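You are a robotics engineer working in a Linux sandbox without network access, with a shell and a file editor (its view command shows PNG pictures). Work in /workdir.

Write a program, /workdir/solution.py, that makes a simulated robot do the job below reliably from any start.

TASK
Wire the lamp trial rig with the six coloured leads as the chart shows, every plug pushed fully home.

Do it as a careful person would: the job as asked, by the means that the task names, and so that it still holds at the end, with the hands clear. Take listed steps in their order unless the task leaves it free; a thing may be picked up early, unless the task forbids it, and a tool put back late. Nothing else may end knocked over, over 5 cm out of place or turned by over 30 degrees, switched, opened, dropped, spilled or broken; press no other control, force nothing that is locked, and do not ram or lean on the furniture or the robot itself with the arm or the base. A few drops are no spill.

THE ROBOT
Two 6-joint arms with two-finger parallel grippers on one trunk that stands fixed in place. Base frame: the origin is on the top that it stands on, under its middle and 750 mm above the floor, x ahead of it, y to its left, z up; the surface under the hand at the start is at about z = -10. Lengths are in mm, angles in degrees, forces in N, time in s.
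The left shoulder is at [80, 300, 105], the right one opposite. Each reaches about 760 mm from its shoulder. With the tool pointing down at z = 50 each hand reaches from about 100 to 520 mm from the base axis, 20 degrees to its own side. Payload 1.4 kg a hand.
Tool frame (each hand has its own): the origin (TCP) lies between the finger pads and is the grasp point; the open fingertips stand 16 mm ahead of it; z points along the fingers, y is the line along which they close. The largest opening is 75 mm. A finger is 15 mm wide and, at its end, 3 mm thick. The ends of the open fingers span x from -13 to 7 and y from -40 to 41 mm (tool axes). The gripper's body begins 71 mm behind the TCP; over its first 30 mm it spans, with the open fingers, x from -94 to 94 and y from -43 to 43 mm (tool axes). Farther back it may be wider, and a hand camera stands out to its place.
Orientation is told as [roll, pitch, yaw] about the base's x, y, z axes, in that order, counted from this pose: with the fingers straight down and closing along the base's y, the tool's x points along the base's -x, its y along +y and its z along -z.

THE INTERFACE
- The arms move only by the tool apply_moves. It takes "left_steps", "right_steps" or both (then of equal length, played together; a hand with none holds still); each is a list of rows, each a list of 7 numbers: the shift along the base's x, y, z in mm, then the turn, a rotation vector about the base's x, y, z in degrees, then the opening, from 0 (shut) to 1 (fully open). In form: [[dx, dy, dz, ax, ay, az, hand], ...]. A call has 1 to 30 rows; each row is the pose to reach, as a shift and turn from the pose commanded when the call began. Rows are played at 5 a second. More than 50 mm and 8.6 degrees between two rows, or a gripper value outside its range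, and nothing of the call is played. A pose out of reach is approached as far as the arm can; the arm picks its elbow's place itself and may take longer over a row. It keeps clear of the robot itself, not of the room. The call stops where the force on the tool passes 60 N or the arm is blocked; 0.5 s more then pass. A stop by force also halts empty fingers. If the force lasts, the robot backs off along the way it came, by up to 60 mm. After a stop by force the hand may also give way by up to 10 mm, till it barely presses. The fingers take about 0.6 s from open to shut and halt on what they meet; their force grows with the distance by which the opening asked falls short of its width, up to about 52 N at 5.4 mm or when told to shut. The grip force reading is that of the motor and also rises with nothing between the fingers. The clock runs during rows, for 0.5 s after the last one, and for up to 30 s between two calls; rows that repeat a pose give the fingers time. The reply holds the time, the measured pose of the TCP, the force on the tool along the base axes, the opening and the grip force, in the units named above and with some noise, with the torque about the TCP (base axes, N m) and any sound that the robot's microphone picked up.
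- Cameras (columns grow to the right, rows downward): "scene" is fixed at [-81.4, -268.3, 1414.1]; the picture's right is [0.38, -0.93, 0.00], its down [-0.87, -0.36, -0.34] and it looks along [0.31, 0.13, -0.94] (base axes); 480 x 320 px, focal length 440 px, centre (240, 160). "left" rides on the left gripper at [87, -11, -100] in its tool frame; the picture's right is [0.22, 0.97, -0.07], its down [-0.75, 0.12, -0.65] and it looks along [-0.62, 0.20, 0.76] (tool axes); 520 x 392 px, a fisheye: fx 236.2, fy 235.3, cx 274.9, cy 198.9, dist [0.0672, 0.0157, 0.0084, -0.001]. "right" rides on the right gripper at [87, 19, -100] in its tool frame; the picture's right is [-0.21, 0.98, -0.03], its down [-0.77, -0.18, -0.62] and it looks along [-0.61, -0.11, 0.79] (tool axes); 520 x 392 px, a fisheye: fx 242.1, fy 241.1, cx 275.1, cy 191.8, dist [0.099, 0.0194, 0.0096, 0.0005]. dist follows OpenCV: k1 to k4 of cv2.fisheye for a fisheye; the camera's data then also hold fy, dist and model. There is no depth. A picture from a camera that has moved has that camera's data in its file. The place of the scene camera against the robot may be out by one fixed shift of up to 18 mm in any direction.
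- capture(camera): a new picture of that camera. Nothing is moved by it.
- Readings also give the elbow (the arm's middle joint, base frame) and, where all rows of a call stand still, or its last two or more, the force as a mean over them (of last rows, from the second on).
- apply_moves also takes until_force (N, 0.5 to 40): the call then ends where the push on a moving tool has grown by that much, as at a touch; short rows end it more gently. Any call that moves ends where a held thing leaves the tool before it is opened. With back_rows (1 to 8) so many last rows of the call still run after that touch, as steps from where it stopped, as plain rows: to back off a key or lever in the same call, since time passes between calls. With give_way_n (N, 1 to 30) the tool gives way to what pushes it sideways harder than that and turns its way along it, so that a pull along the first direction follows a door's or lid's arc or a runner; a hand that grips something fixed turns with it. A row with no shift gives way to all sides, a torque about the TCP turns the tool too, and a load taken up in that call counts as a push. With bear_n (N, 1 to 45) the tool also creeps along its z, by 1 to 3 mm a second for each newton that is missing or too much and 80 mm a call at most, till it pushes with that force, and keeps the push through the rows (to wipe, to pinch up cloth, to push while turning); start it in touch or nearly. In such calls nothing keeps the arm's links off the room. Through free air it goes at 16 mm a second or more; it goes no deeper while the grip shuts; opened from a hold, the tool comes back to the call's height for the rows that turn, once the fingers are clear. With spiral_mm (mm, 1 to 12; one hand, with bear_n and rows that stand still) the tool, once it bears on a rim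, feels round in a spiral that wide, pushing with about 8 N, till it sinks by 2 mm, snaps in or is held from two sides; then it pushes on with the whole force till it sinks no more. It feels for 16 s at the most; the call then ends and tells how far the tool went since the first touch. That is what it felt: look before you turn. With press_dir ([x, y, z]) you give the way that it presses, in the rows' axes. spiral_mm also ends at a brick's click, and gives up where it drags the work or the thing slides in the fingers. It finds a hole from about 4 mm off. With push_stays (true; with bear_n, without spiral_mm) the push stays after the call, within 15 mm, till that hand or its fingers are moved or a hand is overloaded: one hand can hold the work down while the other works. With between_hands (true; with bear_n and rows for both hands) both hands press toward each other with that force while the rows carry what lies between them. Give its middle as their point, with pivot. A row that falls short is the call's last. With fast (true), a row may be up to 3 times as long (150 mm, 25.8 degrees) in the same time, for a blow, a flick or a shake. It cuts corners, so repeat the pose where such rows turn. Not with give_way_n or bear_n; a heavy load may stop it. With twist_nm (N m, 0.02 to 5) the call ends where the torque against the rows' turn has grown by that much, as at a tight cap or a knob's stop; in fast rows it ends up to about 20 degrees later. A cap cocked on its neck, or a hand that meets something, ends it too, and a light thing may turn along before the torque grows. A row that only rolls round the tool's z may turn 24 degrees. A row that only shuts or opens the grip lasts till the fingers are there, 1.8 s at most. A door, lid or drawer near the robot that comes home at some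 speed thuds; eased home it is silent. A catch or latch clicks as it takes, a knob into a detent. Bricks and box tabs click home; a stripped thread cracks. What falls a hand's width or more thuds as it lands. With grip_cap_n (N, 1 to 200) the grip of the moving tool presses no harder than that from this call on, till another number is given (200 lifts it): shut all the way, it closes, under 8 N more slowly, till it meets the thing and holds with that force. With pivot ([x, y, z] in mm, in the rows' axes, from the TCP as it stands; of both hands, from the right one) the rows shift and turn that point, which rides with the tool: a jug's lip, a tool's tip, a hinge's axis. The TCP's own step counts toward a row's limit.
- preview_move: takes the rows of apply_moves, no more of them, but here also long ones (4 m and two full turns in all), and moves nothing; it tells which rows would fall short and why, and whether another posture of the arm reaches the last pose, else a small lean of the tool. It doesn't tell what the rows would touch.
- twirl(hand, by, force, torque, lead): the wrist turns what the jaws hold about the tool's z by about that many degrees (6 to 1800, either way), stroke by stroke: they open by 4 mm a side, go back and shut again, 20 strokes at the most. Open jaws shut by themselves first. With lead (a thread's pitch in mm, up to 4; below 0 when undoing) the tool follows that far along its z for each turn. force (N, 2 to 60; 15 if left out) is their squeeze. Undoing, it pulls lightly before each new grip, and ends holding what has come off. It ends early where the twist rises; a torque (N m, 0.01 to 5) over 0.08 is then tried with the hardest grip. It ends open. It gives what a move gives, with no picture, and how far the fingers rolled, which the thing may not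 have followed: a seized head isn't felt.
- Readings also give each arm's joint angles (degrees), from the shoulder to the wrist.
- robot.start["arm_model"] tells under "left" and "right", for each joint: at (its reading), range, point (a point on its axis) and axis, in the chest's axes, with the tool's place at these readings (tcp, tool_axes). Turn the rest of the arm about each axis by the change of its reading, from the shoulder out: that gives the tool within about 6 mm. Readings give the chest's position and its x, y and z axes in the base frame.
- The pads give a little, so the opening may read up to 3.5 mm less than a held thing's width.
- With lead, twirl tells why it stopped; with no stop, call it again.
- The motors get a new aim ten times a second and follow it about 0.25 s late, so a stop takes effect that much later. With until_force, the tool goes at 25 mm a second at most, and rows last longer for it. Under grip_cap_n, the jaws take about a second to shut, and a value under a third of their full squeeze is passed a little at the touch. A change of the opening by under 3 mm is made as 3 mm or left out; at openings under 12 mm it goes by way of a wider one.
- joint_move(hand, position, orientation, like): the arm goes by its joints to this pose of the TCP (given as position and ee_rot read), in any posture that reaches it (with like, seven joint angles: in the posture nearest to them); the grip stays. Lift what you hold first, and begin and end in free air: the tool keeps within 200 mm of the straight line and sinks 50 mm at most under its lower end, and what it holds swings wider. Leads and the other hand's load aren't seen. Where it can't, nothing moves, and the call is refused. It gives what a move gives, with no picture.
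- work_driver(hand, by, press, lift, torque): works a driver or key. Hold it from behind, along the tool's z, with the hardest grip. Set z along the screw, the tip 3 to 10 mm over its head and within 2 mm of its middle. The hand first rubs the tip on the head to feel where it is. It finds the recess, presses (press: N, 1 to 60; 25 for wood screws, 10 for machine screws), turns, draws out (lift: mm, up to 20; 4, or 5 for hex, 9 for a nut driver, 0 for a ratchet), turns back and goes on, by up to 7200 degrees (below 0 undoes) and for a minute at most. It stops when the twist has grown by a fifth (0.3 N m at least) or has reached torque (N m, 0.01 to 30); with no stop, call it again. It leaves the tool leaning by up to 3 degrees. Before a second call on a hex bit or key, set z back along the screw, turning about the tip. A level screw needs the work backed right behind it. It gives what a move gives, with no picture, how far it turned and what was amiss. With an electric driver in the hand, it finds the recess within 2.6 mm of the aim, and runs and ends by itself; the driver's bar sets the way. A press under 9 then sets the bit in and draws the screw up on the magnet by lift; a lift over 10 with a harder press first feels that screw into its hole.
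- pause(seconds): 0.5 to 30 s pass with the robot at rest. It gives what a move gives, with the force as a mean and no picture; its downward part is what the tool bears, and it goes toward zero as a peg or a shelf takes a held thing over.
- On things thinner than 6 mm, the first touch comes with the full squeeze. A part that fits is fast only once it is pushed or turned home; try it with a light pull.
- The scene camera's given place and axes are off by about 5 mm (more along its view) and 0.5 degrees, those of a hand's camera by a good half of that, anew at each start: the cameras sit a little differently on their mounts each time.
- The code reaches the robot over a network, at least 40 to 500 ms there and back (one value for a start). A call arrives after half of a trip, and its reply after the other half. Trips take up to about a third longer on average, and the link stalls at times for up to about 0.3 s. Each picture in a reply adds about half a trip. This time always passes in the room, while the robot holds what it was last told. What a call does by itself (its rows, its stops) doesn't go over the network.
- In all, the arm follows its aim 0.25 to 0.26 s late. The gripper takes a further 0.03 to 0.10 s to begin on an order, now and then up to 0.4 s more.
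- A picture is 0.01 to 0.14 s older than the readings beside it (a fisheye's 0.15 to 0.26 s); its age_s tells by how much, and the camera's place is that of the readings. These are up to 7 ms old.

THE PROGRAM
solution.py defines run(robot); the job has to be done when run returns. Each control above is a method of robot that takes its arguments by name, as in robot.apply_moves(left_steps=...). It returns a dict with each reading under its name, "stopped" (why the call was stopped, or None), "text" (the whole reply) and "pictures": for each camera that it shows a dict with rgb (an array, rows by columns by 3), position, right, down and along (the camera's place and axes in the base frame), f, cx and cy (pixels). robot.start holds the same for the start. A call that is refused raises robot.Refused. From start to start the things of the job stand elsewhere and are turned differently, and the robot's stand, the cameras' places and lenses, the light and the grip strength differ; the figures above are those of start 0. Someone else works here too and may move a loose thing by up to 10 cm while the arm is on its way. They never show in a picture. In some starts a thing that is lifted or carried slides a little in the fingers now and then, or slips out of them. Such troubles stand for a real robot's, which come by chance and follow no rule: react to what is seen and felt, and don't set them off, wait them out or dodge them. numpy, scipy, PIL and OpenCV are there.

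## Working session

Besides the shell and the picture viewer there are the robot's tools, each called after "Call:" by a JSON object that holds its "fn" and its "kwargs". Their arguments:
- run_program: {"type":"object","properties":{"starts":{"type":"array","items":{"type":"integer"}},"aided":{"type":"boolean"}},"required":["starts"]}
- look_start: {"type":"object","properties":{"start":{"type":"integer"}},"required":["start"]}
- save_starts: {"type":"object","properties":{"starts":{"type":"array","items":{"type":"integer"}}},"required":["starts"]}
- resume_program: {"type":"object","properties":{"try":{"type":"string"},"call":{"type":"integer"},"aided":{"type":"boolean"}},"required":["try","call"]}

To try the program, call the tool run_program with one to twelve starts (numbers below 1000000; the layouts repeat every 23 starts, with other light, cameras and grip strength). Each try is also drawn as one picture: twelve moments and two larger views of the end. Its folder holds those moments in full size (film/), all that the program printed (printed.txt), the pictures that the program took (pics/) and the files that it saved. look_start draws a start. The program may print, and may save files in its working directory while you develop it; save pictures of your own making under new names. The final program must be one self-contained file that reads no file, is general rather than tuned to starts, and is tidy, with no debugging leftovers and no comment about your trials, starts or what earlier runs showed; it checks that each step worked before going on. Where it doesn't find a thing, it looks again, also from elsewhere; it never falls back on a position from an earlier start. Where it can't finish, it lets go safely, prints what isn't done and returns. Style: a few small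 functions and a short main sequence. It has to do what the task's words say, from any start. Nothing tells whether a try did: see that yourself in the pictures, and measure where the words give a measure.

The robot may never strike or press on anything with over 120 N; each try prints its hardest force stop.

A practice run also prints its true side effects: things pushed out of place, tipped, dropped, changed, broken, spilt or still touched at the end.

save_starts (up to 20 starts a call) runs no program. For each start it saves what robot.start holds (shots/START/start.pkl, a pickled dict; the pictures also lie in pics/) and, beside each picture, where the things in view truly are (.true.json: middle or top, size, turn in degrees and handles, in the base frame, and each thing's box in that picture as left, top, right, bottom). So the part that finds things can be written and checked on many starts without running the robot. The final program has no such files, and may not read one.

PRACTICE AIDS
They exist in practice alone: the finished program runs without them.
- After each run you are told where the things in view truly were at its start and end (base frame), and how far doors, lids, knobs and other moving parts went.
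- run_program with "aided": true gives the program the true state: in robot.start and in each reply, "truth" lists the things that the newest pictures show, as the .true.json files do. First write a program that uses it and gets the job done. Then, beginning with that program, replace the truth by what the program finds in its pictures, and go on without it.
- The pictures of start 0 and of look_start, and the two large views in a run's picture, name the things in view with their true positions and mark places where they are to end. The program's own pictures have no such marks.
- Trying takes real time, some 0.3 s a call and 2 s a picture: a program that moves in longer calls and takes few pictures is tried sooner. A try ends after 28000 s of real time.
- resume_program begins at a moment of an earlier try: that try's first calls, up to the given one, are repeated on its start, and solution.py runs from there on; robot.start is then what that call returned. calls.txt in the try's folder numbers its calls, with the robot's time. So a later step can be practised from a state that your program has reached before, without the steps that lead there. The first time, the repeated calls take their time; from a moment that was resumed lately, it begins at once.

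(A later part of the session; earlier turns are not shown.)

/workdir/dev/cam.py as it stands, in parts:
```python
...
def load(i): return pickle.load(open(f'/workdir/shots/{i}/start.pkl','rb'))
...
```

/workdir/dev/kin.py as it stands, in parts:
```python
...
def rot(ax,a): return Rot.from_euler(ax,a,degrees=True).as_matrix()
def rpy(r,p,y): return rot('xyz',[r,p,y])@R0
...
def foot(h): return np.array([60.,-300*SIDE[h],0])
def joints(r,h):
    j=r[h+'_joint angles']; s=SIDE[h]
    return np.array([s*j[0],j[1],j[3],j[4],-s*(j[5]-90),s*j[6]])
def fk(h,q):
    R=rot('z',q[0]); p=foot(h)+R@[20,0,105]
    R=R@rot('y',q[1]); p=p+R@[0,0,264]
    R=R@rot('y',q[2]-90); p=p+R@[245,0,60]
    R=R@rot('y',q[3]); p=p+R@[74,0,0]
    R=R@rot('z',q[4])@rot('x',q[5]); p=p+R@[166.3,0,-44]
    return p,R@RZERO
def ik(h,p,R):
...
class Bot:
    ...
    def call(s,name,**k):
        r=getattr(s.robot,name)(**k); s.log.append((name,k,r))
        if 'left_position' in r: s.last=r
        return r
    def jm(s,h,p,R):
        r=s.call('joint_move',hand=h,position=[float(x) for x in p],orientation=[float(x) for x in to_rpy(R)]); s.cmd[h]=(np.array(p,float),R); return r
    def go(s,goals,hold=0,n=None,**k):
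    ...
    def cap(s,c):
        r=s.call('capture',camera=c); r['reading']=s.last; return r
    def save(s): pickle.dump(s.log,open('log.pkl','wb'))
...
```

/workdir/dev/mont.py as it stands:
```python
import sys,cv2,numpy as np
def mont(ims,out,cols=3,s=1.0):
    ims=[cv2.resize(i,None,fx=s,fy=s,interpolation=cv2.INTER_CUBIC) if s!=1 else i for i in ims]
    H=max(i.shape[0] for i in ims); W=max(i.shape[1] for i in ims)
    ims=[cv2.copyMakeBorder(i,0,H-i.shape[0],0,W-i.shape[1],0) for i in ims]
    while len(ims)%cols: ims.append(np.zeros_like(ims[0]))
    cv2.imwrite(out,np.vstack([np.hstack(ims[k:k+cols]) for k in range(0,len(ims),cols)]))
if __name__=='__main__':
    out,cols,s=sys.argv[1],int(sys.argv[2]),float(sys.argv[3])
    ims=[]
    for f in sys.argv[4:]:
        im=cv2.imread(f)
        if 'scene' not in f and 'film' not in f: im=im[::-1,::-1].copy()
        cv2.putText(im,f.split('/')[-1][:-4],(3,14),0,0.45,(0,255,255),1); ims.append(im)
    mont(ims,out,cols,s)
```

View /workdir/v/a.png

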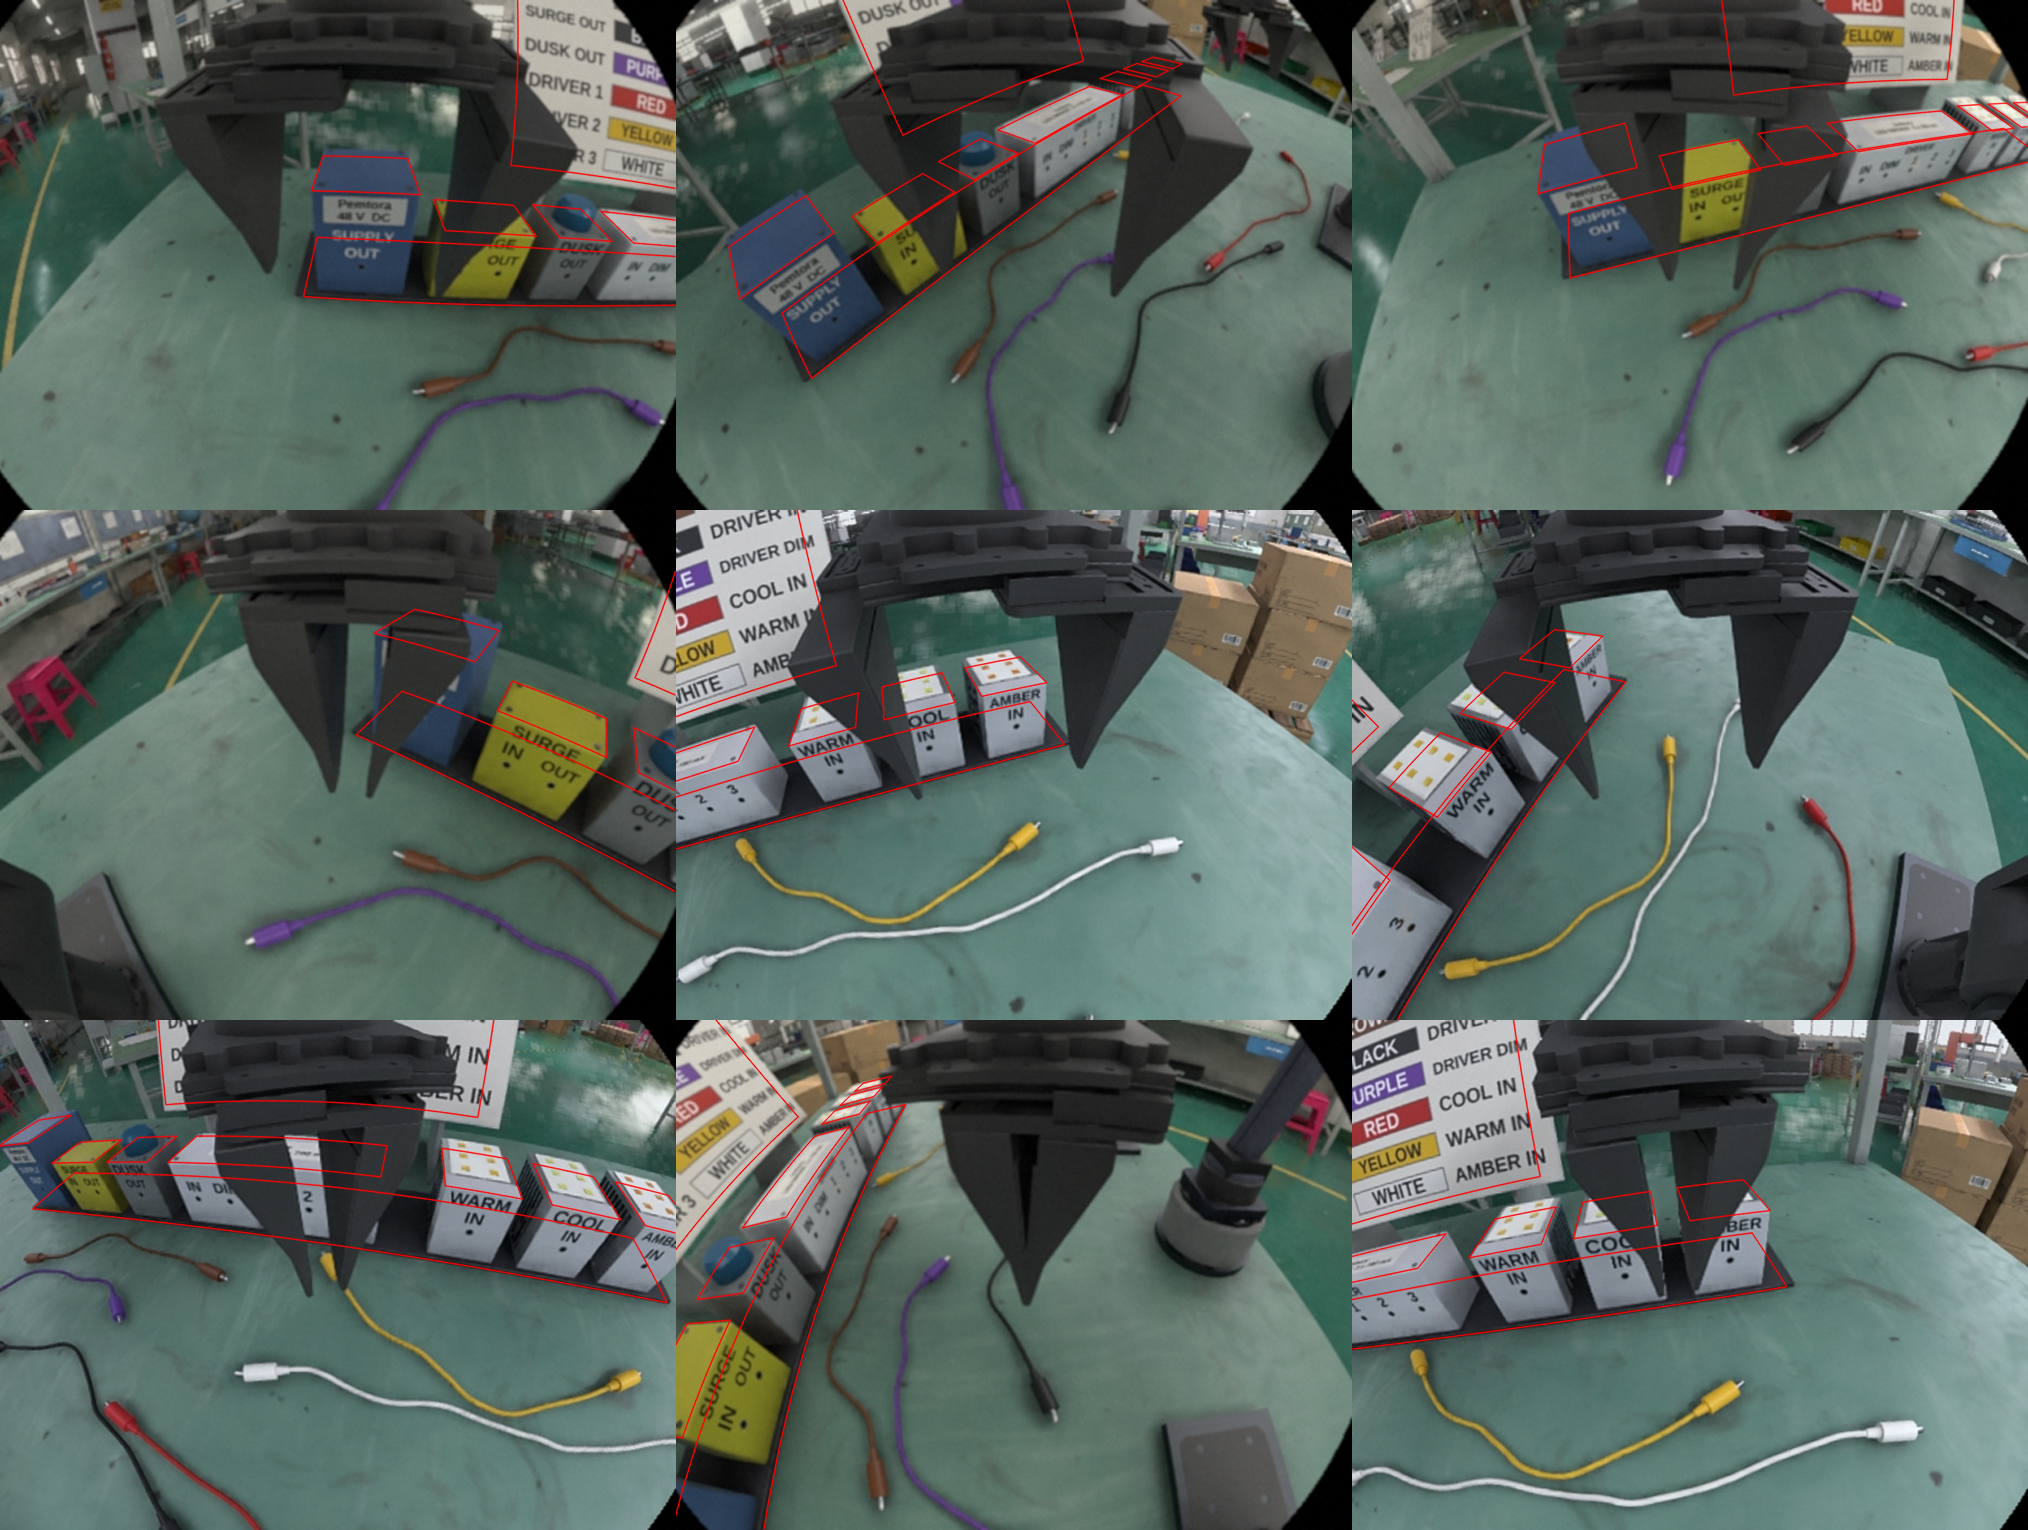

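```bash
cd /workdir; mkdir -p src; cat > src/a_geometry.py <<'E'
"""Wires the lamp trial rig. Lengths are in mm, angles in degrees; poses are 4 x 4 matrices."""
import itertools
import math

import cv2
import numpy as np
from scipy import ndimage
from scipy.optimize import least_squares
from scipy.spatial.transform import Rotation

# ---------------------------------------------------------------- geometry

X, Y, Z = np.eye(3)


def frame(position=(0, 0, 0), axes=np.eye(3)):
    pose = np.eye(4)
    pose[:3, :3], pose[:3, 3] = axes, position
    return pose


def turn(axis, angle):
    """The pose that turns about x (0), y (1) or z (2)."""
    i, j = (axis + 1) % 3, (axis + 2) % 3
    pose = np.eye(4)
    pose[i, i] = pose[j, j] = math.cos(math.radians(angle))
    pose[j, i] = math.sin(math.radians(angle))
    pose[i, j] = -pose[j, i]
    return pose


def nudge(six):
    return frame(six[:3]) @ turn(2, six[5]) @ turn(1, six[4]) @ turn(0, six[3])


def apply(pose, points):
    return np.asarray(points) @ pose[:3, :3].T + pose[:3, 3]


inv = np.linalg.inv


def length(vectors):
    return np.linalg.norm(vectors, axis=-1)


def unit(vectors):
    return vectors / (length(vectors)[..., None] + 1e-9)


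def heading(vector):
    return math.degrees(math.atan2(vector[1], vector[0]))


def grid(*axes):
    return np.stack(np.meshgrid(*axes, indexing="ij"), -1)


class View:
    """A picture together with the pose of the camera that took it."""

    def __init__(self, picture):
        self.rgb = picture["rgb"]
        axes = np.array([picture[key] for key in ("right", "down", "along")]).T
        self.pose = frame(picture["position"], Rotation.from_matrix(axes).as_matrix())
        self.focal = np.array([picture["f"], picture.get("fy", picture["f"])])
        self.centre = np.array([picture["cx"], picture["cy"]]) - 0.5
        self.fisheye = picture.get("dist") if picture.get("model") == "fisheye" else None

    def pixels(self, points):
        local = apply(inv(self.pose), points)
        off_axis = length(local[..., :2]) + 1e-9
        angle = np.minimum(np.arctan2(off_axis, local[..., 2]), 1.5)
        if self.fisheye is None:
            radius = np.tan(angle)
        else:
            radius = angle * np.polyval([*self.fisheye[::-1], 1], angle ** 2)
        return self.centre + self.focal * local[..., :2] * (radius / off_axis)[..., None]

    def sample(self, image, points):
        """The image's values at a 2-d array of points in the room; 0 outside the picture."""
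        return cv2.remap(image, self.pixels(points).astype(np.float32), None, cv2.INTER_LINEAR)


# ---------------------------------------------------------------- the arms' build

# Joints: base yaw, shoulder, elbow, wrist pitch, wrist yaw, roll; all counted as on the right arm.
FEET = {"left": np.array([60., 300, 0]), "right": np.array([60., -300, 0])}
UPPER_ARM, FOREARM, WRIST, HAND = (0, 0, 264), (245, 0, 60), (74, 0, 0), (44, 0, 166.3)
SHOULDER = (20, 0, 105)


def links(joints):
    """Poses of shoulder, elbow, wrist pitch joint, wrist centre and tool, from the arm's foot."""
    shoulder = turn(2, joints[0]) @ frame(SHOULDER)
    elbow = shoulder @ turn(1, joints[1]) @ frame(UPPER_ARM)
    pitch = elbow @ turn(1, joints[2] - 90) @ frame(FOREARM)
    wrist = pitch @ turn(1, joints[3]) @ frame(WRIST)
    tool = wrist @ turn(2, joints[4]) @ turn(0, joints[5]) @ turn(1, 90) @ frame(HAND)
    return np.array([shoulder, elbow, pitch, wrist, tool])


def joints_for(tool):
    """The joint angles that put the tool at this pose from the arm's foot, or None."""
    x, y, z = tool[:3, 3] - tool[:3, :3] @ HAND
    yaw = heading((x, y))
    hand = turn(2, -yaw) @ tool @ turn(1, -90)
    pitch = math.atan2(-hand[2, 0], hand[0, 0])
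    ahead = math.hypot(x, y) - SHOULDER[0] - WRIST[0] * math.cos(pitch)
    above = z - SHOULDER[2] + WRIST[0] * math.sin(pitch)
    upper, fore = UPPER_ARM[2], math.hypot(*FOREARM)
    cosine = (ahead ** 2 + above ** 2 - upper ** 2 - fore ** 2) / (2 * upper * fore)
    if abs(cosine) > 1:
        return None
    bend = math.acos(cosine)
    shoulder = math.atan2(ahead, above) - math.atan2(fore * math.sin(bend), upper + fore * cosine)
    elbow = bend + math.atan2(FOREARM[2], FOREARM[0])
    return np.degrees([math.radians(yaw), shoulder, elbow, pitch + math.pi / 2 - shoulder - elbow,
                       math.asin(np.clip(hand[1, 0], -1, 1)), math.atan2(-hand[1, 2], hand[1, 1])])


E
cat > src/b_rig.py <<'E'
# ---------------------------------------------------------------- the rig

# The rig's axes: to the right along its front, into the sockets, up; from the middle socket.
SOCKETS = {"SUPPLY OUT": -379.7, "SURGE IN": -288.3, "SURGE OUT": -248.3, "DUSK OUT": -168.7,
           "DRIVER IN": -85.5, "DRIVER DIM": -45.5, "DRIVER 1": 0.5, "DRIVER 2": 40.5,
           "DRIVER 3": 80.5, "WARM IN": 193.3, "COOL IN": 286.5, "AMBER IN": 379.7}
WORD_SIZES = {"OUT": (30.5, 10.5), "IN": (15.5, 13), "DIM": (29.5, 12.5), "1": (5.5, 13.5),
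              "2": (9, 12), "3": (8.5, 11.5), "SUPPLY": (53, 10), "SURGE": (53, 10.5),
              "DUSK": (49.5, 12.5), "DRIVER": (53, 10), "WARM": (53, 12.5), "COOL": (52.5, 13),
              "AMBER": (53, 10.5)}
MODULES = {  # middle, width, depth, top, colour
    "SUPPLY": (-379.7, 85, 85, 77, (55, 95, 150)), "SURGE": (-268.5, 85, 60, 45, (180, 165, 45)),
    "DUSK": (-168.7, 63, 60, 45, (115, 120, 130)), "DRIVER": (-1.5, 214, 70, 45, (185, 185, 190)),
    "WARM": (193.3, 67, 85, 45, (185, 185, 185)), "COOL": (286.5, 67, 85, 45, (185, 185, 185)),
    "AMBER": (379.7, 67, 85, 45, (185, 185, 185))}
PLATE_TOP, BENCH_LEVEL = -35, -39
FINE = 0.5  # mm per pixel of a flattened view of the rig's front


def word_image(word, width, height):
    canvas = np.zeros((120, 100 * len(word)), np.uint8)
    cv2.putText(canvas, word, (15, 90), cv2.FONT_HERSHEY_SIMPLEX, 3, 255, 12)
    x, y, w, h = cv2.boundingRect(canvas)
    size = round(width / FINE), round(height / FINE)
    return cv2.resize(canvas[y:y + h, x:x + w], size, interpolation=cv2.INTER_AREA) / 255


def front_marks():
    """Place and look of each hole and word on the rig's front."""
    steps = np.arange(-4.5, 4.6, FINE)
    marks = [((across, 0, 0), -1.0 * (length(grid(steps, steps)) < 3.3)) for across in SOCKETS.values()]
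    words = [(name.split()[1], across - 1.3 * name.endswith("1"), 16.1) for name, across in SOCKETS.items()]
    words += [(name, module[0], 34.5) for name, module in MODULES.items()]
    for word, across, up in words:
        ink = 1 if across == SOCKETS["SUPPLY OUT"] else -1
        marks.append(((across, 0, up), ink * word_image(word, *WORD_SIZES[word])))
    return [(np.array(place), cv2.GaussianBlur(np.pad(look, 5).astype(np.float32), (0, 0), 1.8))
            for place, look in marks]


MARKS = front_marks()


def rig_pose(numbers):
    x, y, z, yaw, scale = numbers
    return frame((x, y, z)) @ turn(2, yaw - 90) @ frame(axes=scale * np.eye(3))


def tints(rgb):
    """Brightness and two hues, on a scale on which a change of the light is only a shift."""
    mix = np.array([[.2, .2, .2], [1, 1, -2], [-2, 2, 0]], np.float32)
    return np.log(np.asarray(rgb, np.float32) + 15) @ mix.T


def colour_sketch():
    """Points on and around the rig, with their colours."""
    dots = []
    for middle, width, depth, top, colour in MODULES.values():
        for across in middle + np.linspace(-.3, .3, 3) * width:
            dots += [((across, .25 * depth, top), colour), ((across, .75 * depth, top), colour),
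                     ((across, 0, -12), colour)]
    dots += [((across, back, PLATE_TOP), (45, 45, 45)) for across in (-324, -122, 125, 140, 240, 333)
             for back in (5, 25)]
    dots += [((across, back, BENCH_LEVEL), (95, 135, 130)) for across in range(-400, 401, 50)
             for back in (-30, -60)]
    dots += [((across, back, BENCH_LEVEL), (95, 135, 130)) for across in (-480, 480) for back in (-20, 20)]
    return np.array([place for place, _ in dots]), tints([colour for _, colour in dots])


def spot_rig(views):
    """A first guess of the rig's place, where its colours agree best with all the pictures."""
    places, wanted = colour_sketch()
    images = [np.dstack([cv2.GaussianBlur(tints(view.rgb), (0, 0), 1.5), np.ones(view.rgb.shape[:2], np.float32)])
              for view in views]

    def agreement(origins, yaw):
        points = origins[:, None] + apply(turn(2, yaw - 90), places)
        total = 0
        for view, image in zip(views, images):
            sampled = view.sample(image, points)
            seen = sampled[..., 3:] > .99
            count = seen.sum(1, keepdims=True) + 1e-6
            found, sought = ((part - (part * seen).sum(1, keepdims=True) / count) * seen
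                             for part in (sampled[..., :3], wanted))
            spread = np.sqrt(((found ** 2).sum((1, 2)) + 5) * ((sought ** 2).sum((1, 2)) + 5))
            total = total + (found * sought).sum((1, 2)) / spread * count.ravel()
        return total.max(), *origins[total.argmax()], yaw

    origins = grid(np.arange(150, 700, 15.), np.arange(-450, 450, 15.), [35]).reshape(-1, 3)
    _, x, y, z, yaw = max(agreement(origins, yaw) for yaw in range(-75, 76, 3))
    origins = grid(x + np.arange(-20, 21, 4), y + np.arange(-20, 21, 4), [z]).reshape(-1, 3)
    return np.array([*max(agreement(origins, yaw + by) for by in range(-3, 4))[1:], 1])


def peak(scores):
    """The highest score and its place, between the pixels, from the middle of the array."""
    i, j = np.unravel_index(scores[1:-1, 1:-1].argmax(), np.subtract(scores.shape, 2))
    near = scores[i:i + 3, j:j + 3]
    if near.max() > near[1, 1]:
        return 0, np.zeros(2)
    between = [(line[0] - line[2]) / (2 * (line[0] - 2 * line[1] + line[2]) - 1e-9) for line in (near[:, 1], near[1])]
    return near[1, 1], np.array([i + 1, j + 1]) + between - (np.array(scores.shape) - 1) / 2


def find_marks(view, rig, reach):
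    """The marks seen within reach of where they are expected: rig places and rays in the camera's axes."""
    grey = cv2.cvtColor(view.rgb, cv2.COLOR_RGB2GRAY).astype(np.float32)
    eye = apply(inv(rig), view.pose[:3, 3])
    found = []
    for place, look in MARKS:
        if -eye[1] < 0.35 * length(eye - place) or length(eye - place) ** 2 > -560 * eye[1]:
            continue
        rows, columns = (np.arange(n + round(2 * reach / FINE)) * FINE for n in look.shape)
        window = place + grid(rows.mean() - rows, [0], columns - columns.mean())[:, 0, :, ::-1]
        score, (down, right) = peak(cv2.matchTemplate(view.sample(grey, apply(rig, window)), look,
                                                      cv2.TM_CCOEFF_NORMED))
        if score > (0.88 if place[2] == 0 else 0.75):
            seen = apply(inv(view.pose) @ rig, place + FINE * np.array([right, 0, -down]))
            found.append((place, unit(seen)))
    return np.array(found).reshape(-1, 2, 3)


E
cat > dev/lib.py <<'E'
import os; os.environ['OPENBLAS_NUM_THREADS']='1'
import sys,glob,pickle,json,time; sys.path.insert(0,'/workdir/dev')
for _f in sorted(glob.glob('/workdir/src/*.py')): exec(compile(open(_f).read(),_f,'exec'))
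from mont import mont
from cam import load,truth
np.set_printoptions(precision=2,suppress=True,linewidth=170)
E
cat > dev/t_spot.py <<'E'
from lib import *
ims=[]
for i in map(int,sys.argv[1:]):
    d=load(i); vs=[View(p) for p in d['pictures'].values()]; t=time.time()
    r=spot_rig(vs); print(i,r,spot_rig(vs[:1])-r,round(time.time()-t,1))
    im=vs[0].rgb[...,::-1].copy()
    for m,w,dp,top,_ in MODULES.values():
        cv2.polylines(im,[vs[0].pixels(apply(rig_pose(r),[(m-w/2,0,top),(m+w/2,0,top),(m+w/2,dp,top),(m-w/2,dp,top)])).round().astype('i4')],True,(0,0,255))
    ims.append(im)
mont(ims,'v/a.png',6,0.6)
E
python3 dev/t_spot.py $(seq 0 31)
```

```text
0 [427. -71.  35.   7.   1.] [12.  0.  0.  1.  0.] 8.8
1 [ 307. -278.   35.   -6.    1.] [-3.  8.  0.  6.  0.] 8.8
2 [ 416. -233.   35.   -3.    1.] [-3. 12.  0.  1.  0.] 8.8
3 [420. -75.  35.   0.   1.] [8. 0. 0. 2. 0.] 8.9
4 [ 394. -146.   35.   -2.    1.] [26. 22.  0.  3.  0.] 8.8
5 [ 409. -165.   35.   -1.    1.] [3. 0. 0. 0. 0.] 8.6
6 [ 450. -173.   35.   38.    1.] [0. 4. 0. 1. 0.] 8.7
7 [416. -71.  35.  -6.   1.] [12.  3.  0.  3.  0.] 8.5
8 [ 401. -191.   35.    0.    1.] [ 0.  0.  0. -1.  0.] 8.9
9 [ 394. -195.   35.    0.    1.] [-12.   0.   0.  -1.   0.] 9.0
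10 [ 424. -195.   35.   -5.    1.] [ 7. -4.  0.  1.  0.] 8.8
11 [ 416. -173.   35.    4.    1.] [ 0. 27.  0.  0.  0.] 9.1
12 [446. -23.  35.   3.   1.] [19.  0.  0.  3.  0.] 9.0
13 [ 390. -206.   35.   -3.    1.] [-4.  4.  0. -2.  0.] 9.5
14 [ 416. -142.   35.    1.    1.] [  4. -15.   0.   0.   0.] 8.9
15 [450. -90.  35.   5.   1.] [4. 7. 0. 0. 0.] 9.0
16 [420. -56.  35.   5.   1.] [-4.  0.  0.  0.  0.] 9.0
17 [435. -41.  35.  -3.   1.] [-4. -8.  0. -1.  0.] 9.0
18 [424.  34.  35.   8.   1.] [-37. -19.   0.  -7.   0.] 8.8
19 [ 427. -187.   35.    5.    1.] [ 4.  3.  0. -1.  0.] 8.7
20 [424. -98.  35.  44.   1.] [0. 8. 0. 1. 0.] 8.5
21 [ 413. -214.   35.   -3.    1.] [0. 0. 0. 1. 0.] 8.7
22 [405. 101.  35.   1.   1.] [-11. -22.   0.   3.   0.] 8.7
23 [439. -67.  35.   7.   1.] [0. 0. 0. 0. 0.] 8.9
24 [ 319. -281.   35.   -3.    1.] [3. 7. 0. 3. 0.] 8.6
25 [ 401. -210.   35.   -1.    1.] [ 0.  4.  0. -1.  0.] 8.7
26 [427. -83.  35.  -1.   1.] [12. -3.  0.  2.  0.] 8.6
27 [ 394. -154.   35.    0.    1.] [ -1.  75.   0. -70.   0.] 8.4
28 [ 428. -158.   35.   -1.    1.] [ 3. 12.  0.  0.  0.] 8.8
29 [ 450. -169.   35.   33.    1.] [19. 42.  0.  7.  0.] 8.4
30 [405. -82.  35.  -5.   1.] [-4. -8.  0.  2.  0.] 8.4
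31 [ 401. -192.   35.    0.    1.] [ 8. 16.  0.  0.  0.] 8.6
```

View /workdir/v/a.png

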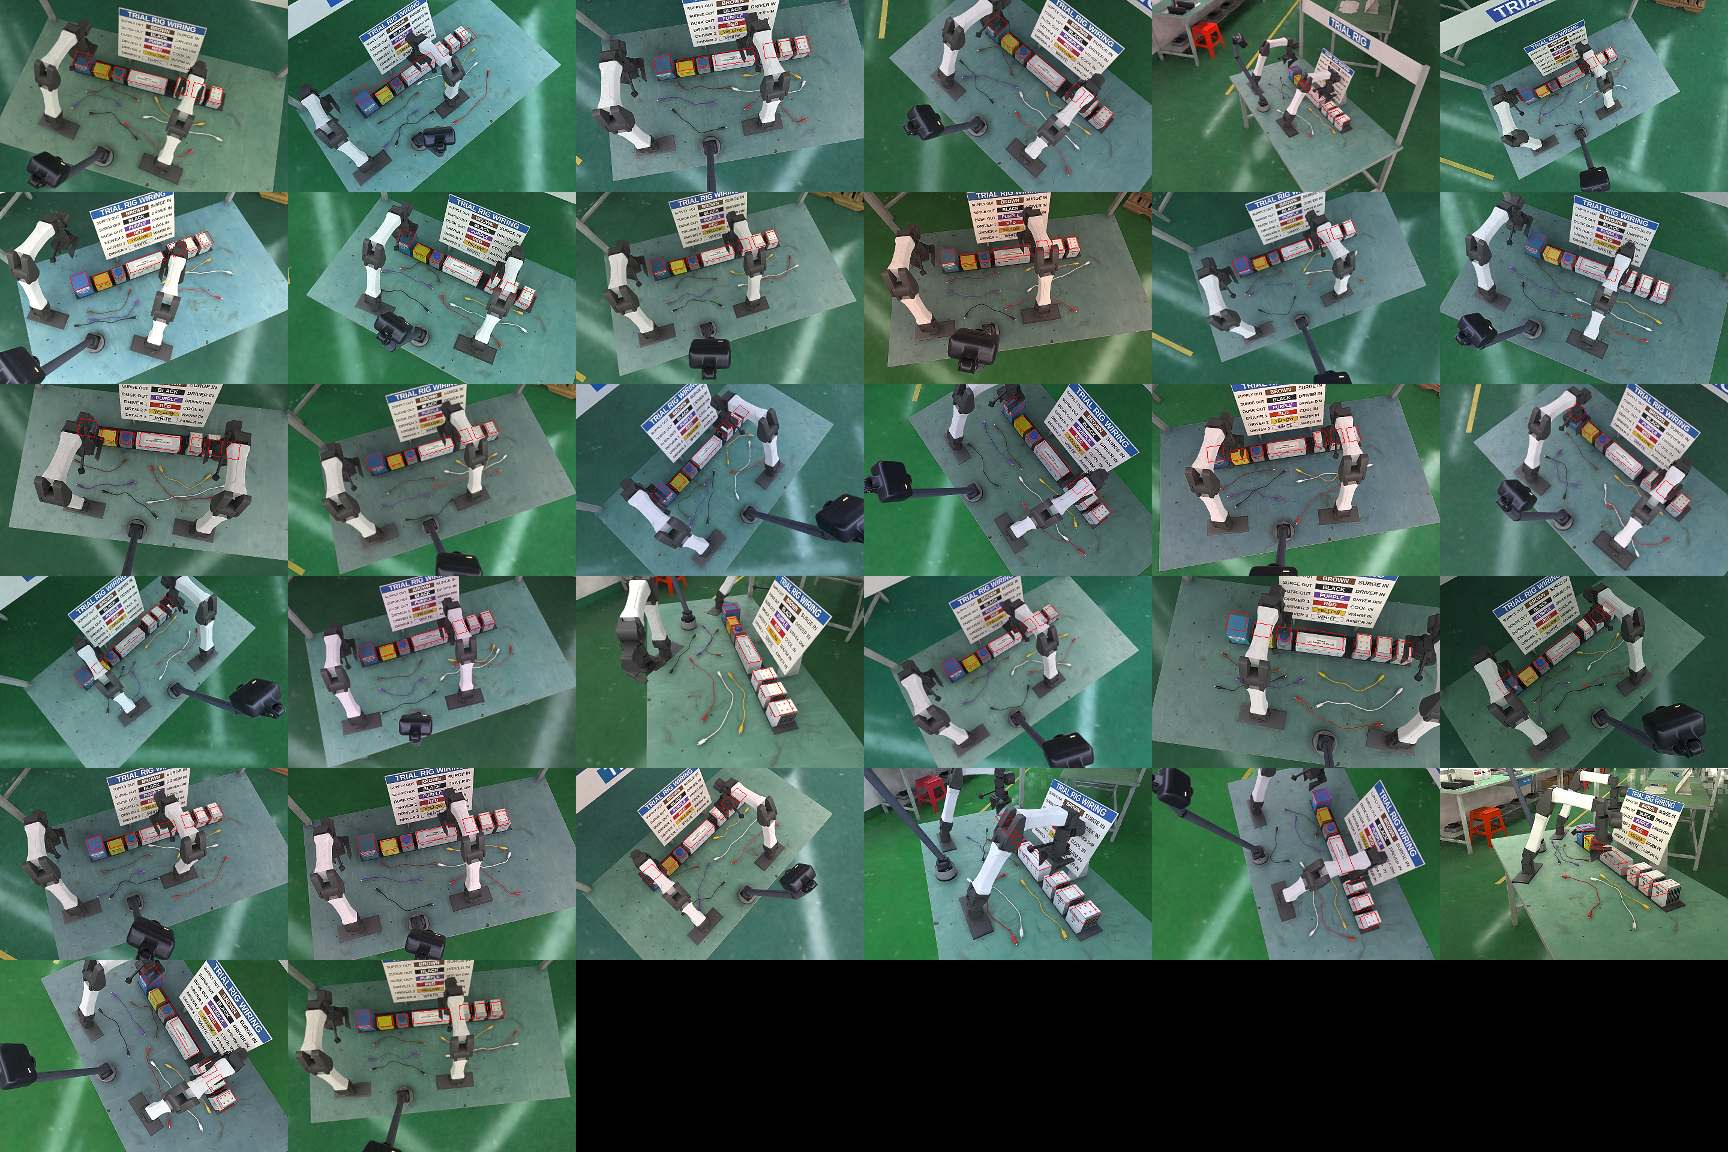

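```bash
cd /workdir; cat > dev/t_cal.py <<'E'
from lib import *
import kin
def shots_of(run):
    log=pickle.load(open(run+'/log.pkl','rb')); S=[]
    for n,k,r in log:
        if n=='capture' and k['camera']!='scene':
            h=k['camera']; p,R=kin.pose(r['reading'],h); T=frame(p,R); v=View(r['pictures'][h])
            v.hand=h; v.q=joints_for(frame(-FEET[h])@T); v.mount=inv(T)@v.pose; S.append(v)
    return log[0][2],S
def cam(v,e): return frame(FEET[v.hand])@nudge(e[12:18])@links(v.q+e[:6])[-1]@v.mount@nudge(e[6:12])
def solve(S,x,x0,sig,scale):
    def res(x,prior=True):
        rig=rig_pose(x[:5]); out=[]
        for v in S:
            e=x[5:24] if v.hand=='left' else x[24:]
            m=v.marks[:,1]; th=np.arccos(m[:,2:])*(1+e[18]/100); m=np.c_[unit(m[:,:2])*np.sin(th),np.cos(th)]
            out.append((unit(apply(inv(cam(v,e))@rig,v.marks[:,0]))-m)*240)
        r=np.vstack(out)
        if not prior: return r
        n=length(r)[:,None]/scale+1e-9
        return np.r_[(r/scale*np.sqrt(np.log1p(n*n))/n).ravel(),(x-x0)/sig]
    x=least_squares(res,x,x_scale=sig,max_nfev=15).x
    return x,length(res(x,False))
for run in sys.argv[1:]:
    st,S=shots_of(run)
    x0=np.r_[spot_rig([View(p) for p in st['pictures'].values()]),np.zeros(38)]; x=x0.copy()
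    def sigs(bt,br,f): a=[2]*6+[4]*3+[.4]*3+[bt]*3+[br,br,1e-3,f]; return np.array([50,50,15,5,.03]+a+a)
    for reach,sc in((20,8),(10,3),(4,1.5)):
        for v in S:
            v.pose=cam(v,x[5:24] if v.hand=='left' else x[24:]); v.marks=find_marks(v,rig_pose(x[:5]),reach)
        x,e=solve(S,x,x0,sigs(1e-3,1e-3,1e-3),sc); print(reach,len(e),np.percentile(e,[50,90,98]),x[:5])
    print([len(v.marks) for v in S])
    for o in ((1e-3,1e-3,1e-3),(1e-3,1e-3,1),(1e-3,1.5,1e-3),(3,1.5,1e-3),(3,1.5,1)):
        y,e=solve(S,x,x0,sigs(*o),1.5); print(o,np.percentile(e,[50,90,98]),y[:5]*[1,1,1,1,100]); print('   ',y[5:24]); print('   ',y[24:])
E
time python3 dev/t_cal.py runs/005_start0 runs/005_start23
```

```text
20 289 [1.13 2.21 3.92] [421.41 -73.3   25.66   5.08   0.99]
10 301 [0.98 2.16 4.08] [421.92 -73.77  25.8    5.08   0.99]
4 284 [0.84 2.09 2.56] [422.3  -74.31  25.46   5.03   0.99]
[6, 8, 9, 12, 14, 7, 15, 6, 11, 6, 4, 8, 5, 14, 6, 12, 5, 13, 6, 5, 2, 0, 8, 3, 6, 7, 0, 2, 7, 10, 7, 7, 2, 4, 0, 4, 8, 11, 11, 13]
(0.001, 0.001, 0.001) [0.84 2.09 2.56] [422.3  -74.31  25.46   5.03  98.85]
    [-1.19  1.21  0.01 -0.7   0.05 -0.13  0.62  2.5   2.93 -0.09  0.13  0.06 -0.    0.    0.    0.   -0.   -0.   -0.  ]
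    [-1.68  1.22  0.27  2.43  0.56 -1.32 -0.07 -0.08 -5.32 -0.1  -0.14 -0.18  0.   -0.   -0.   -0.   -0.   -0.   -0.  ]
(0.001, 0.001, 1) [0.83 2.12 2.55] [422.11 -74.22  25.3    5.04  98.82]
    [-1.21  1.16  0.01 -0.66  0.04 -0.14  0.72  2.24  1.63 -0.09  0.12  0.06 -0.    0.    0.    0.   -0.   -0.   -0.56]
    [-1.66  1.2   0.29  2.43  0.57 -1.32 -0.02 -0.22 -5.62 -0.1  -0.14 -0.18  0.   -0.   -0.   -0.   -0.   -0.   -0.13]
(0.001, 1.5, 0.001) [0.76 2.03 2.52] [422.2  -74.33  32.72   5.13  98.96]
    [-1.13  0.79  0.1  -0.72  0.02 -0.16  0.8   2.44  2.93 -0.07  0.15  0.07 -0.   -0.    0.    0.34 -1.07 -0.   -0.  ]
    [-1.72  0.74  0.21  2.53  0.59 -1.34 -0.28  0.46 -5.58 -0.02 -0.1  -0.14  0.    0.   -0.   -0.22 -0.64 -0.    0.  ]
(3, 1.5, 0.001) [0.76 2.05 2.59] [422.28 -73.61  32.77   5.24  98.92]
    [-0.99  0.79  0.11 -0.73  0.02 -0.16  0.83  2.45  2.95 -0.06  0.14  0.07 -0.62 -0.3   0.12  0.36 -1.07 -0.   -0.  ]
    [-1.63  0.72  0.25  2.51  0.59 -1.35 -0.33  0.5  -5.55 -0.01 -0.1  -0.13  0.64  0.31 -0.03 -0.22 -0.66 -0.   -0.  ]
(3, 1.5, 1) [0.75 2.05 2.6 ] [422.09 -73.53  32.7    5.25  98.87]
    [-1.    0.81  0.11 -0.71  0.02 -0.16  0.9   2.18  1.82 -0.06  0.13  0.06 -0.62 -0.4   0.13  0.34 -1.12 -0.   -0.49]
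    [-1.62  0.7   0.28  2.5   0.59 -1.35 -0.3   0.5  -5.55 -0.   -0.1  -0.14  0.64  0.4  -0.04 -0.22 -0.66 -0.   -0.02]
20 315 [1.15 2.15 3.47] [420.57 -73.48  28.4    5.11   0.98]
10 305 [1.06 2.04 3.93] [421.21 -73.87  27.55   5.09   0.99]
4 293 [0.89 2.   2.7 ] [421.65 -74.08  26.92   5.06   0.99]
[6, 9, 9, 13, 15, 7, 15, 6, 9, 8, 7, 10, 7, 14, 5, 12, 5, 13, 7, 5, 1, 0, 7, 6, 6, 8, 0, 4, 8, 9, 8, 5, 3, 4, 0, 2, 8, 7, 11, 14]
(0.001, 0.001, 0.001) [0.89 2.   2.7 ] [421.65 -74.08  26.92   5.06  98.68]
    [-1.29  1.08 -0.05 -0.5   0.03  0.08  3.89 -0.12 -1.33  0.05 -0.03 -0.13 -0.    0.    0.    0.   -0.   -0.   -0.  ]
    [-1.65  1.05  0.37  2.47  0.47 -1.18 -1.92 -3.26 -1.84  0.07 -0.16 -0.11  0.   -0.   -0.   -0.   -0.   -0.   -0.  ]
(0.001, 0.001, 1) [0.88 2.   2.7 ] [421.54 -74.02  26.87   5.07  98.65]
    [-1.31  1.06 -0.04 -0.49  0.02  0.07  3.95 -0.19 -1.87  0.05 -0.03 -0.13 -0.    0.    0.    0.   -0.   -0.   -0.23]
    [-1.64  1.04  0.37  2.49  0.47 -1.19 -1.87 -3.38 -2.31  0.06 -0.16 -0.11  0.   -0.   -0.   -0.   -0.   -0.   -0.19]
(0.001, 1.5, 0.001) [0.79 1.95 2.66] [421.5  -74.17  34.75   5.15  98.82]
    [-1.21  0.63  0.08 -0.6  -0.    0.07  4.15 -0.41 -1.33  0.06 -0.02 -0.13 -0.   -0.    0.    0.41 -1.22 -0.   -0.  ]
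    [-1.68  0.57  0.28  2.62  0.5  -1.16 -2.19 -2.64 -2.25  0.15 -0.14 -0.08  0.    0.   -0.   -0.21 -0.68 -0.   -0.  ]
(3, 1.5, 0.001) [0.79 1.95 2.66] [421.62 -73.42  34.78   5.26  98.77]
    [-1.06  0.64  0.09 -0.6  -0.    0.08  4.19 -0.41 -1.31  0.07 -0.03 -0.14 -0.62 -0.29  0.17  0.42 -1.21 -0.   -0.  ]
    [-1.58  0.55  0.31  2.6   0.5  -1.16 -2.21 -2.55 -2.24  0.16 -0.14 -0.07  0.68  0.31 -0.16 -0.21 -0.71 -0.   -0.  ]
(3, 1.5, 1) [0.78 1.96 2.66] [421.57 -73.4   34.76   5.26  98.76]
    [-1.07  0.64  0.09 -0.6  -0.01  0.08  4.21 -0.44 -1.52  0.07 -0.03 -0.14 -0.62 -0.31  0.17  0.42 -1.22 -0.   -0.09]
    [-1.58  0.54  0.32  2.6   0.5  -1.17 -2.2  -2.58 -2.38  0.15 -0.14 -0.07  0.68  0.34 -0.16 -0.21 -0.71 -0.   -0.06]
real	0m38.922s
user	0m37.898s
sys	0m1.683s
```

```bash
cd /workdir; cat > dev/t_cal2.py <<'E'
from lib import *
import kin
sys.argv,runs=sys.argv[:1],sys.argv[1:]
from t_cal import shots_of
def grav(q):
    L=links(q); P=L[:,:3,3]; T=L[-1]
    A=[(P[0],Z),(P[0],L[0,:3,1]),(P[1],L[0,:3,1]),(P[2],L[0,:3,1]),(P[3],L[3,:3,2]),(P[3],T[:3,2])]
    ms=[((P[0]+P[1])/2,1.4,1),((P[1]+P[2])/2,1.0,2),(P[3],.45,3),(P[3]+T[:3,2]*30,.4,4),(P[3]+T[:3,2]*80,.6,5),(apply(T,[70,0,-100]),.1,5)]
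    return np.array([sum(np.cross(p-A[j][0],[0,0,-9.81e-3*m])@A[j][1] for p,m,l in ms if l>=j) for j in range(6)])
N=36
def cam(v,e): return frame(FEET[v.hand])@nudge(e[12:18])@links(v.q+e[:6]+e[18:24]*v.g+e[24:30]*v.gs+e[30:36]*v.d)[-1]@v.mount@nudge(e[6:12])
def solve(S,x,x0,sig,scale):
    free=sig>0; x=np.where(free,x,x0)
    def res(y,prior=True):
        x[free]=y; rig=rig_pose(x[:5])
        r=np.vstack([(unit(apply(inv(cam(v,x[5:5+N] if v.hand=='left' else x[5+N:]))@rig,v.marks[:,0]))-v.marks[:,1])*240 for v in S])
        if not prior: return r
        n=length(r)[:,None]/scale+1e-9
        return np.r_[(r/scale*np.sqrt(np.log1p(n*n))/n).ravel(),(x-x0)[free]/sig[free]]
    y=least_squares(res,x[free],x_scale=sig[free],max_nfev=10).x
    return x,length(res(y,False))
for run in runs:
    st,S=shots_of(run); prev={}
    for v in S: v.g=grav(v.q); v.gs=np.tanh(v.g/.03); v.d=np.clip(v.q-prev.get(v.hand,v.q),-1,1); prev[v.hand]=v.q
    print(np.array([v.g for v in S]).mean(0),np.array([v.g for v in S]).std(0))
    x0=np.r_[422,-74,30,5,1,np.zeros(2*N)]; x=x0.copy()
    def sigs(br,g,gs,d): a=[2]*6+[4]*3+[.4]*3+[0]*3+[br,br,0]+[0,g/3,g/3,g,g,3*g]+[0,0,0,gs,gs,gs]+[d]*6; return np.array([50,50,15,5,.03]+a+a)
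    for reach,sc in((20,8),(10,3),(5,1.5)):
        for v in S:
            v.pose=cam(v,x[5:5+N] if v.hand=='left' else x[5+N:]); v.marks=find_marks(v,rig_pose(x[:5]),reach)
        x,e=solve(S,x,x0,sigs(0,0,0,0),sc)
    for o in ((0,0,0,0),(0,1,0,0),(0,0,.5,0),(0,0,0,.3),(0,1,.5,.3),(1,1,.5,.3)):
        y,e=solve(S,x.copy(),x0,sigs(*o),1); print(o,np.percentile(e,[50,90,98]),y[:5]*[1,1,1,1,100])
        if o[1] and o[2]: print('   ',y[5:11],y[20:5+N]); print('   ',y[5+N:11+N],y[20+N:])
E
time python3 dev/t_cal2.py runs/005_start0 runs/005_start23
```

```text
[ 0.    4.57  5.2   0.31 -0.03 -0.  ] [0.   1.22 0.33 0.38 0.12 0.01]
(0, 0, 0, 0) [0.81 2.22 3.05] [422.3  -74.44  24.6    4.99  98.88]
(0, 1, 0, 0) [0.78 2.15 2.66] [421.55 -74.09  24.37   5.02  98.76]
(0, 0, 0.5, 0) [0.75 2.13 2.9 ] [421.8  -74.78  24.61   4.91  98.85]
(0, 0, 0, 0.3) [0.45 0.88 1.44] [422.17 -73.54  25.73   5.05  98.58]
(0, 1, 0.5, 0.3) [0.37 0.65 1.12] [421.66 -73.64  27.08   5.12  98.53]
    [-1.22  0.25  0.28 -0.53  0.16 -0.22] [ 0.    0.    0.    0.    0.06 -0.03  0.31  0.17  0.32  0.    0.    0.    0.01  0.03  0.28 -0.16 -0.02 -0.01 -0.11 -0.07 -0.1 ]
    [-1.35  0.37 -0.08  2.77  0.53 -1.15] [ 0.    0.    0.    0.    0.08  0.06  0.13  0.23 -0.17  0.    0.    0.    0.12  0.03 -0.13 -0.21 -0.05 -0.01  0.01 -0.12 -0.14]
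(1, 1, 0.5, 0.3) [0.27 0.47 0.76] [421.36 -73.61  33.65   5.21  98.63]
    [-1.19  0.53  0.22 -0.53  0.13 -0.28] [ 0.06 -1.34  0.    0.    0.05 -0.03  0.36  0.2   0.26  0.    0.    0.    0.    0.04  0.22 -0.16 -0.02 -0.01 -0.1  -0.08 -0.11]
    [-1.44  0.25 -0.04  2.73  0.54 -1.23] [-0.16 -0.91  0.    0.    0.06  0.05  0.2   0.38 -0.05  0.    0.    0.    0.1   0.05 -0.03 -0.2  -0.06 -0.02 -0.02 -0.14 -0.08]
[ 0.    4.56  5.2   0.31 -0.03 -0.  ] [0.   1.21 0.33 0.37 0.12 0.01]
(0, 0, 0, 0) [0.83 2.09 2.9 ] [421.66 -74.14  26.12   5.02  98.7 ]
(0, 1, 0, 0) [0.83 1.97 2.66] [420.9  -73.92  26.41   5.06  98.63]
(0, 0, 0.5, 0) [0.79 1.88 2.35] [421.41 -75.09  26.42   4.91  98.73]
(0, 0, 0, 0.3) [0.47 0.96 1.46] [421.5  -73.14  26.6    5.12  98.47]
(0, 1, 0.5, 0.3) [0.37 0.68 0.91] [421.23 -73.62  27.54   5.15  98.49]
    [-1.28  0.12  0.22 -0.48  0.13  0.09] [ 0.    0.    0.    0.    0.07 -0.    0.19  0.34  0.39  0.    0.    0.    0.01 -0.    0.34 -0.16  0.01  0.01 -0.08 -0.09 -0.1 ]
    [-1.35  0.19 -0.16  2.66  0.45 -1.09] [ 0.    0.    0.    0.    0.09  0.1   0.15 -0.27 -0.12  0.    0.    0.    0.11  0.1  -0.1  -0.2  -0.09 -0.03  0.02 -0.09 -0.14]
(1, 1, 0.5, 0.3) [0.26 0.51 0.86] [420.72 -73.72  34.71   5.2   98.55]
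    [-1.27  0.31  0.13 -0.48  0.09  0.03] [ 0.14 -1.32  0.    0.    0.05  0.    0.24  0.3   0.33  0.    0.    0.    0.    0.    0.29 -0.16  0.    0.   -0.07 -0.09 -0.1 ]
    [-1.45  0.17 -0.05  2.58  0.47 -1.15] [-0.11 -1.07  0.    0.    0.07  0.08  0.18 -0.1   0.02  0.    0.    0.    0.1   0.11  0.01 -0.19 -0.09 -0.03 -0.01 -0.11 -0.07]
real	0m23.516s
user	0m23.280s
sys	0m0.260s
```

```bash
cd /workdir; cat > dev/e4.py <<'E'
OFF={'left':np.array([-1.22,0.6,0.15,-0.45,0.16,-0.22]),'right':np.array([-1.35,0.75,0.25,2.85,0.53,-1.15])}
BAND=np.array([.45,.85,.9,.8,.75,.65])
def run(robot):
    b=Bot(robot)
    def q(h): return ik(h,*pose(b.last,h))
    def true(h): return fk(h,q(h)+OFF[h])
    def to(h,p,R,hold=3,**k):
        g=ik(h,np.array(p,float),R)-OFF[h]; d=g-q(h)
        c=np.where(abs(d)>.12,g+BAND*np.sign(d),ik(h,*b.cmd[h]))
        r=b.go({h:fk(h,c)},hold=hold,**k); print('to',h,true(h)[0]-p,q(h)-g,r[h+'_ft_force'],r[h+'_width'],r[h+'_grasp_force'])
    def look(*cams):
        for c in cams: r=b.cap(c)
        p,R=true('left')
        for t in r['truth']:
            if t['name']=='brown lead plug': print('   truth',t['centre'],t['yaw'],t['tilt'],R.T@(t['centre']-p))
    b.jm('left',[280,150,140],rpy(0,0,0)); b.jm('right',[280,-200,140],rpy(0,-30,60))
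    to('left',[280,120,100],rpy(0,0,0)); to('right',[290,-20,110],rpy(0,-60,90)); look('right')
    to('left',[280,120,100],rpy(0,0,-90)); look('right')
    to('right',[250,-200,140],rpy(0,-30,60))
    R=rpy(0,-33,-100); a=rot('z',-100)[:,0]; c=np.array([358,-30,-3.4])
    G=np.array([-3.,0,10])
    b.g['left']=.4
    to('left',c-R@G+[0,0,50],R); look('left')
    to('right',[290,-60,25],rpy(0,-30,25)); 
    to('left',c-R@G+[0,0,8],R); look('left','right')
    to('left',c-R@G+[0,0,0],R); look('left','right')
    to('left',c-R@G+[0,0,-4],R); look('left','right')
    b.g['left']=0; b.go({'left':b.cmd['left']},hold=2); print(b.last['text']); look('left','right')
    to('left',c-R@G+[0,0,40],R); look('left','right')
    to('right',[290,-100,100],rpy(0,-30,45)); 
    R=rpy(0,-33,5.1); n=rot('z',5.1)[:,0]; s=np.array([396.8,209.3,28])
    to('left',s-R@G-n*80+[0,0,20],R); look('left','scene')
    to('left',s-R@G-n*32,R); 
    to('right',[340,90,60],rpy(0,-35,75)); look('left','right')
    t=time.time()
    r=b.call('apply_moves',left_steps=[[0,0,0,0,0,0,0]]*10,bear_n=30,spiral_mm=5,press_dir=[float(x) for x in n]); print(r['text'],r['stopped'],time.time()-t,true('left')[0]); look('left','right')
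    r=b.call('pause',seconds=1); print(r['text'][:300])
    r=b.call('apply_moves',left_steps=[[0,0,0,0,0,0,.3]]*3); print(r['text'][:300]); look('left','right')
    r=b.call('apply_moves',left_steps=[[-5,0,20,0,0,0,.3],[-15,0,50,0,0,0,.3]]); print(r['text'][:300]); look('left','right','scene')
    b.save()
E
cat dev/kin.py dev/e4.py > solution.py
```

```text
(no output)
```

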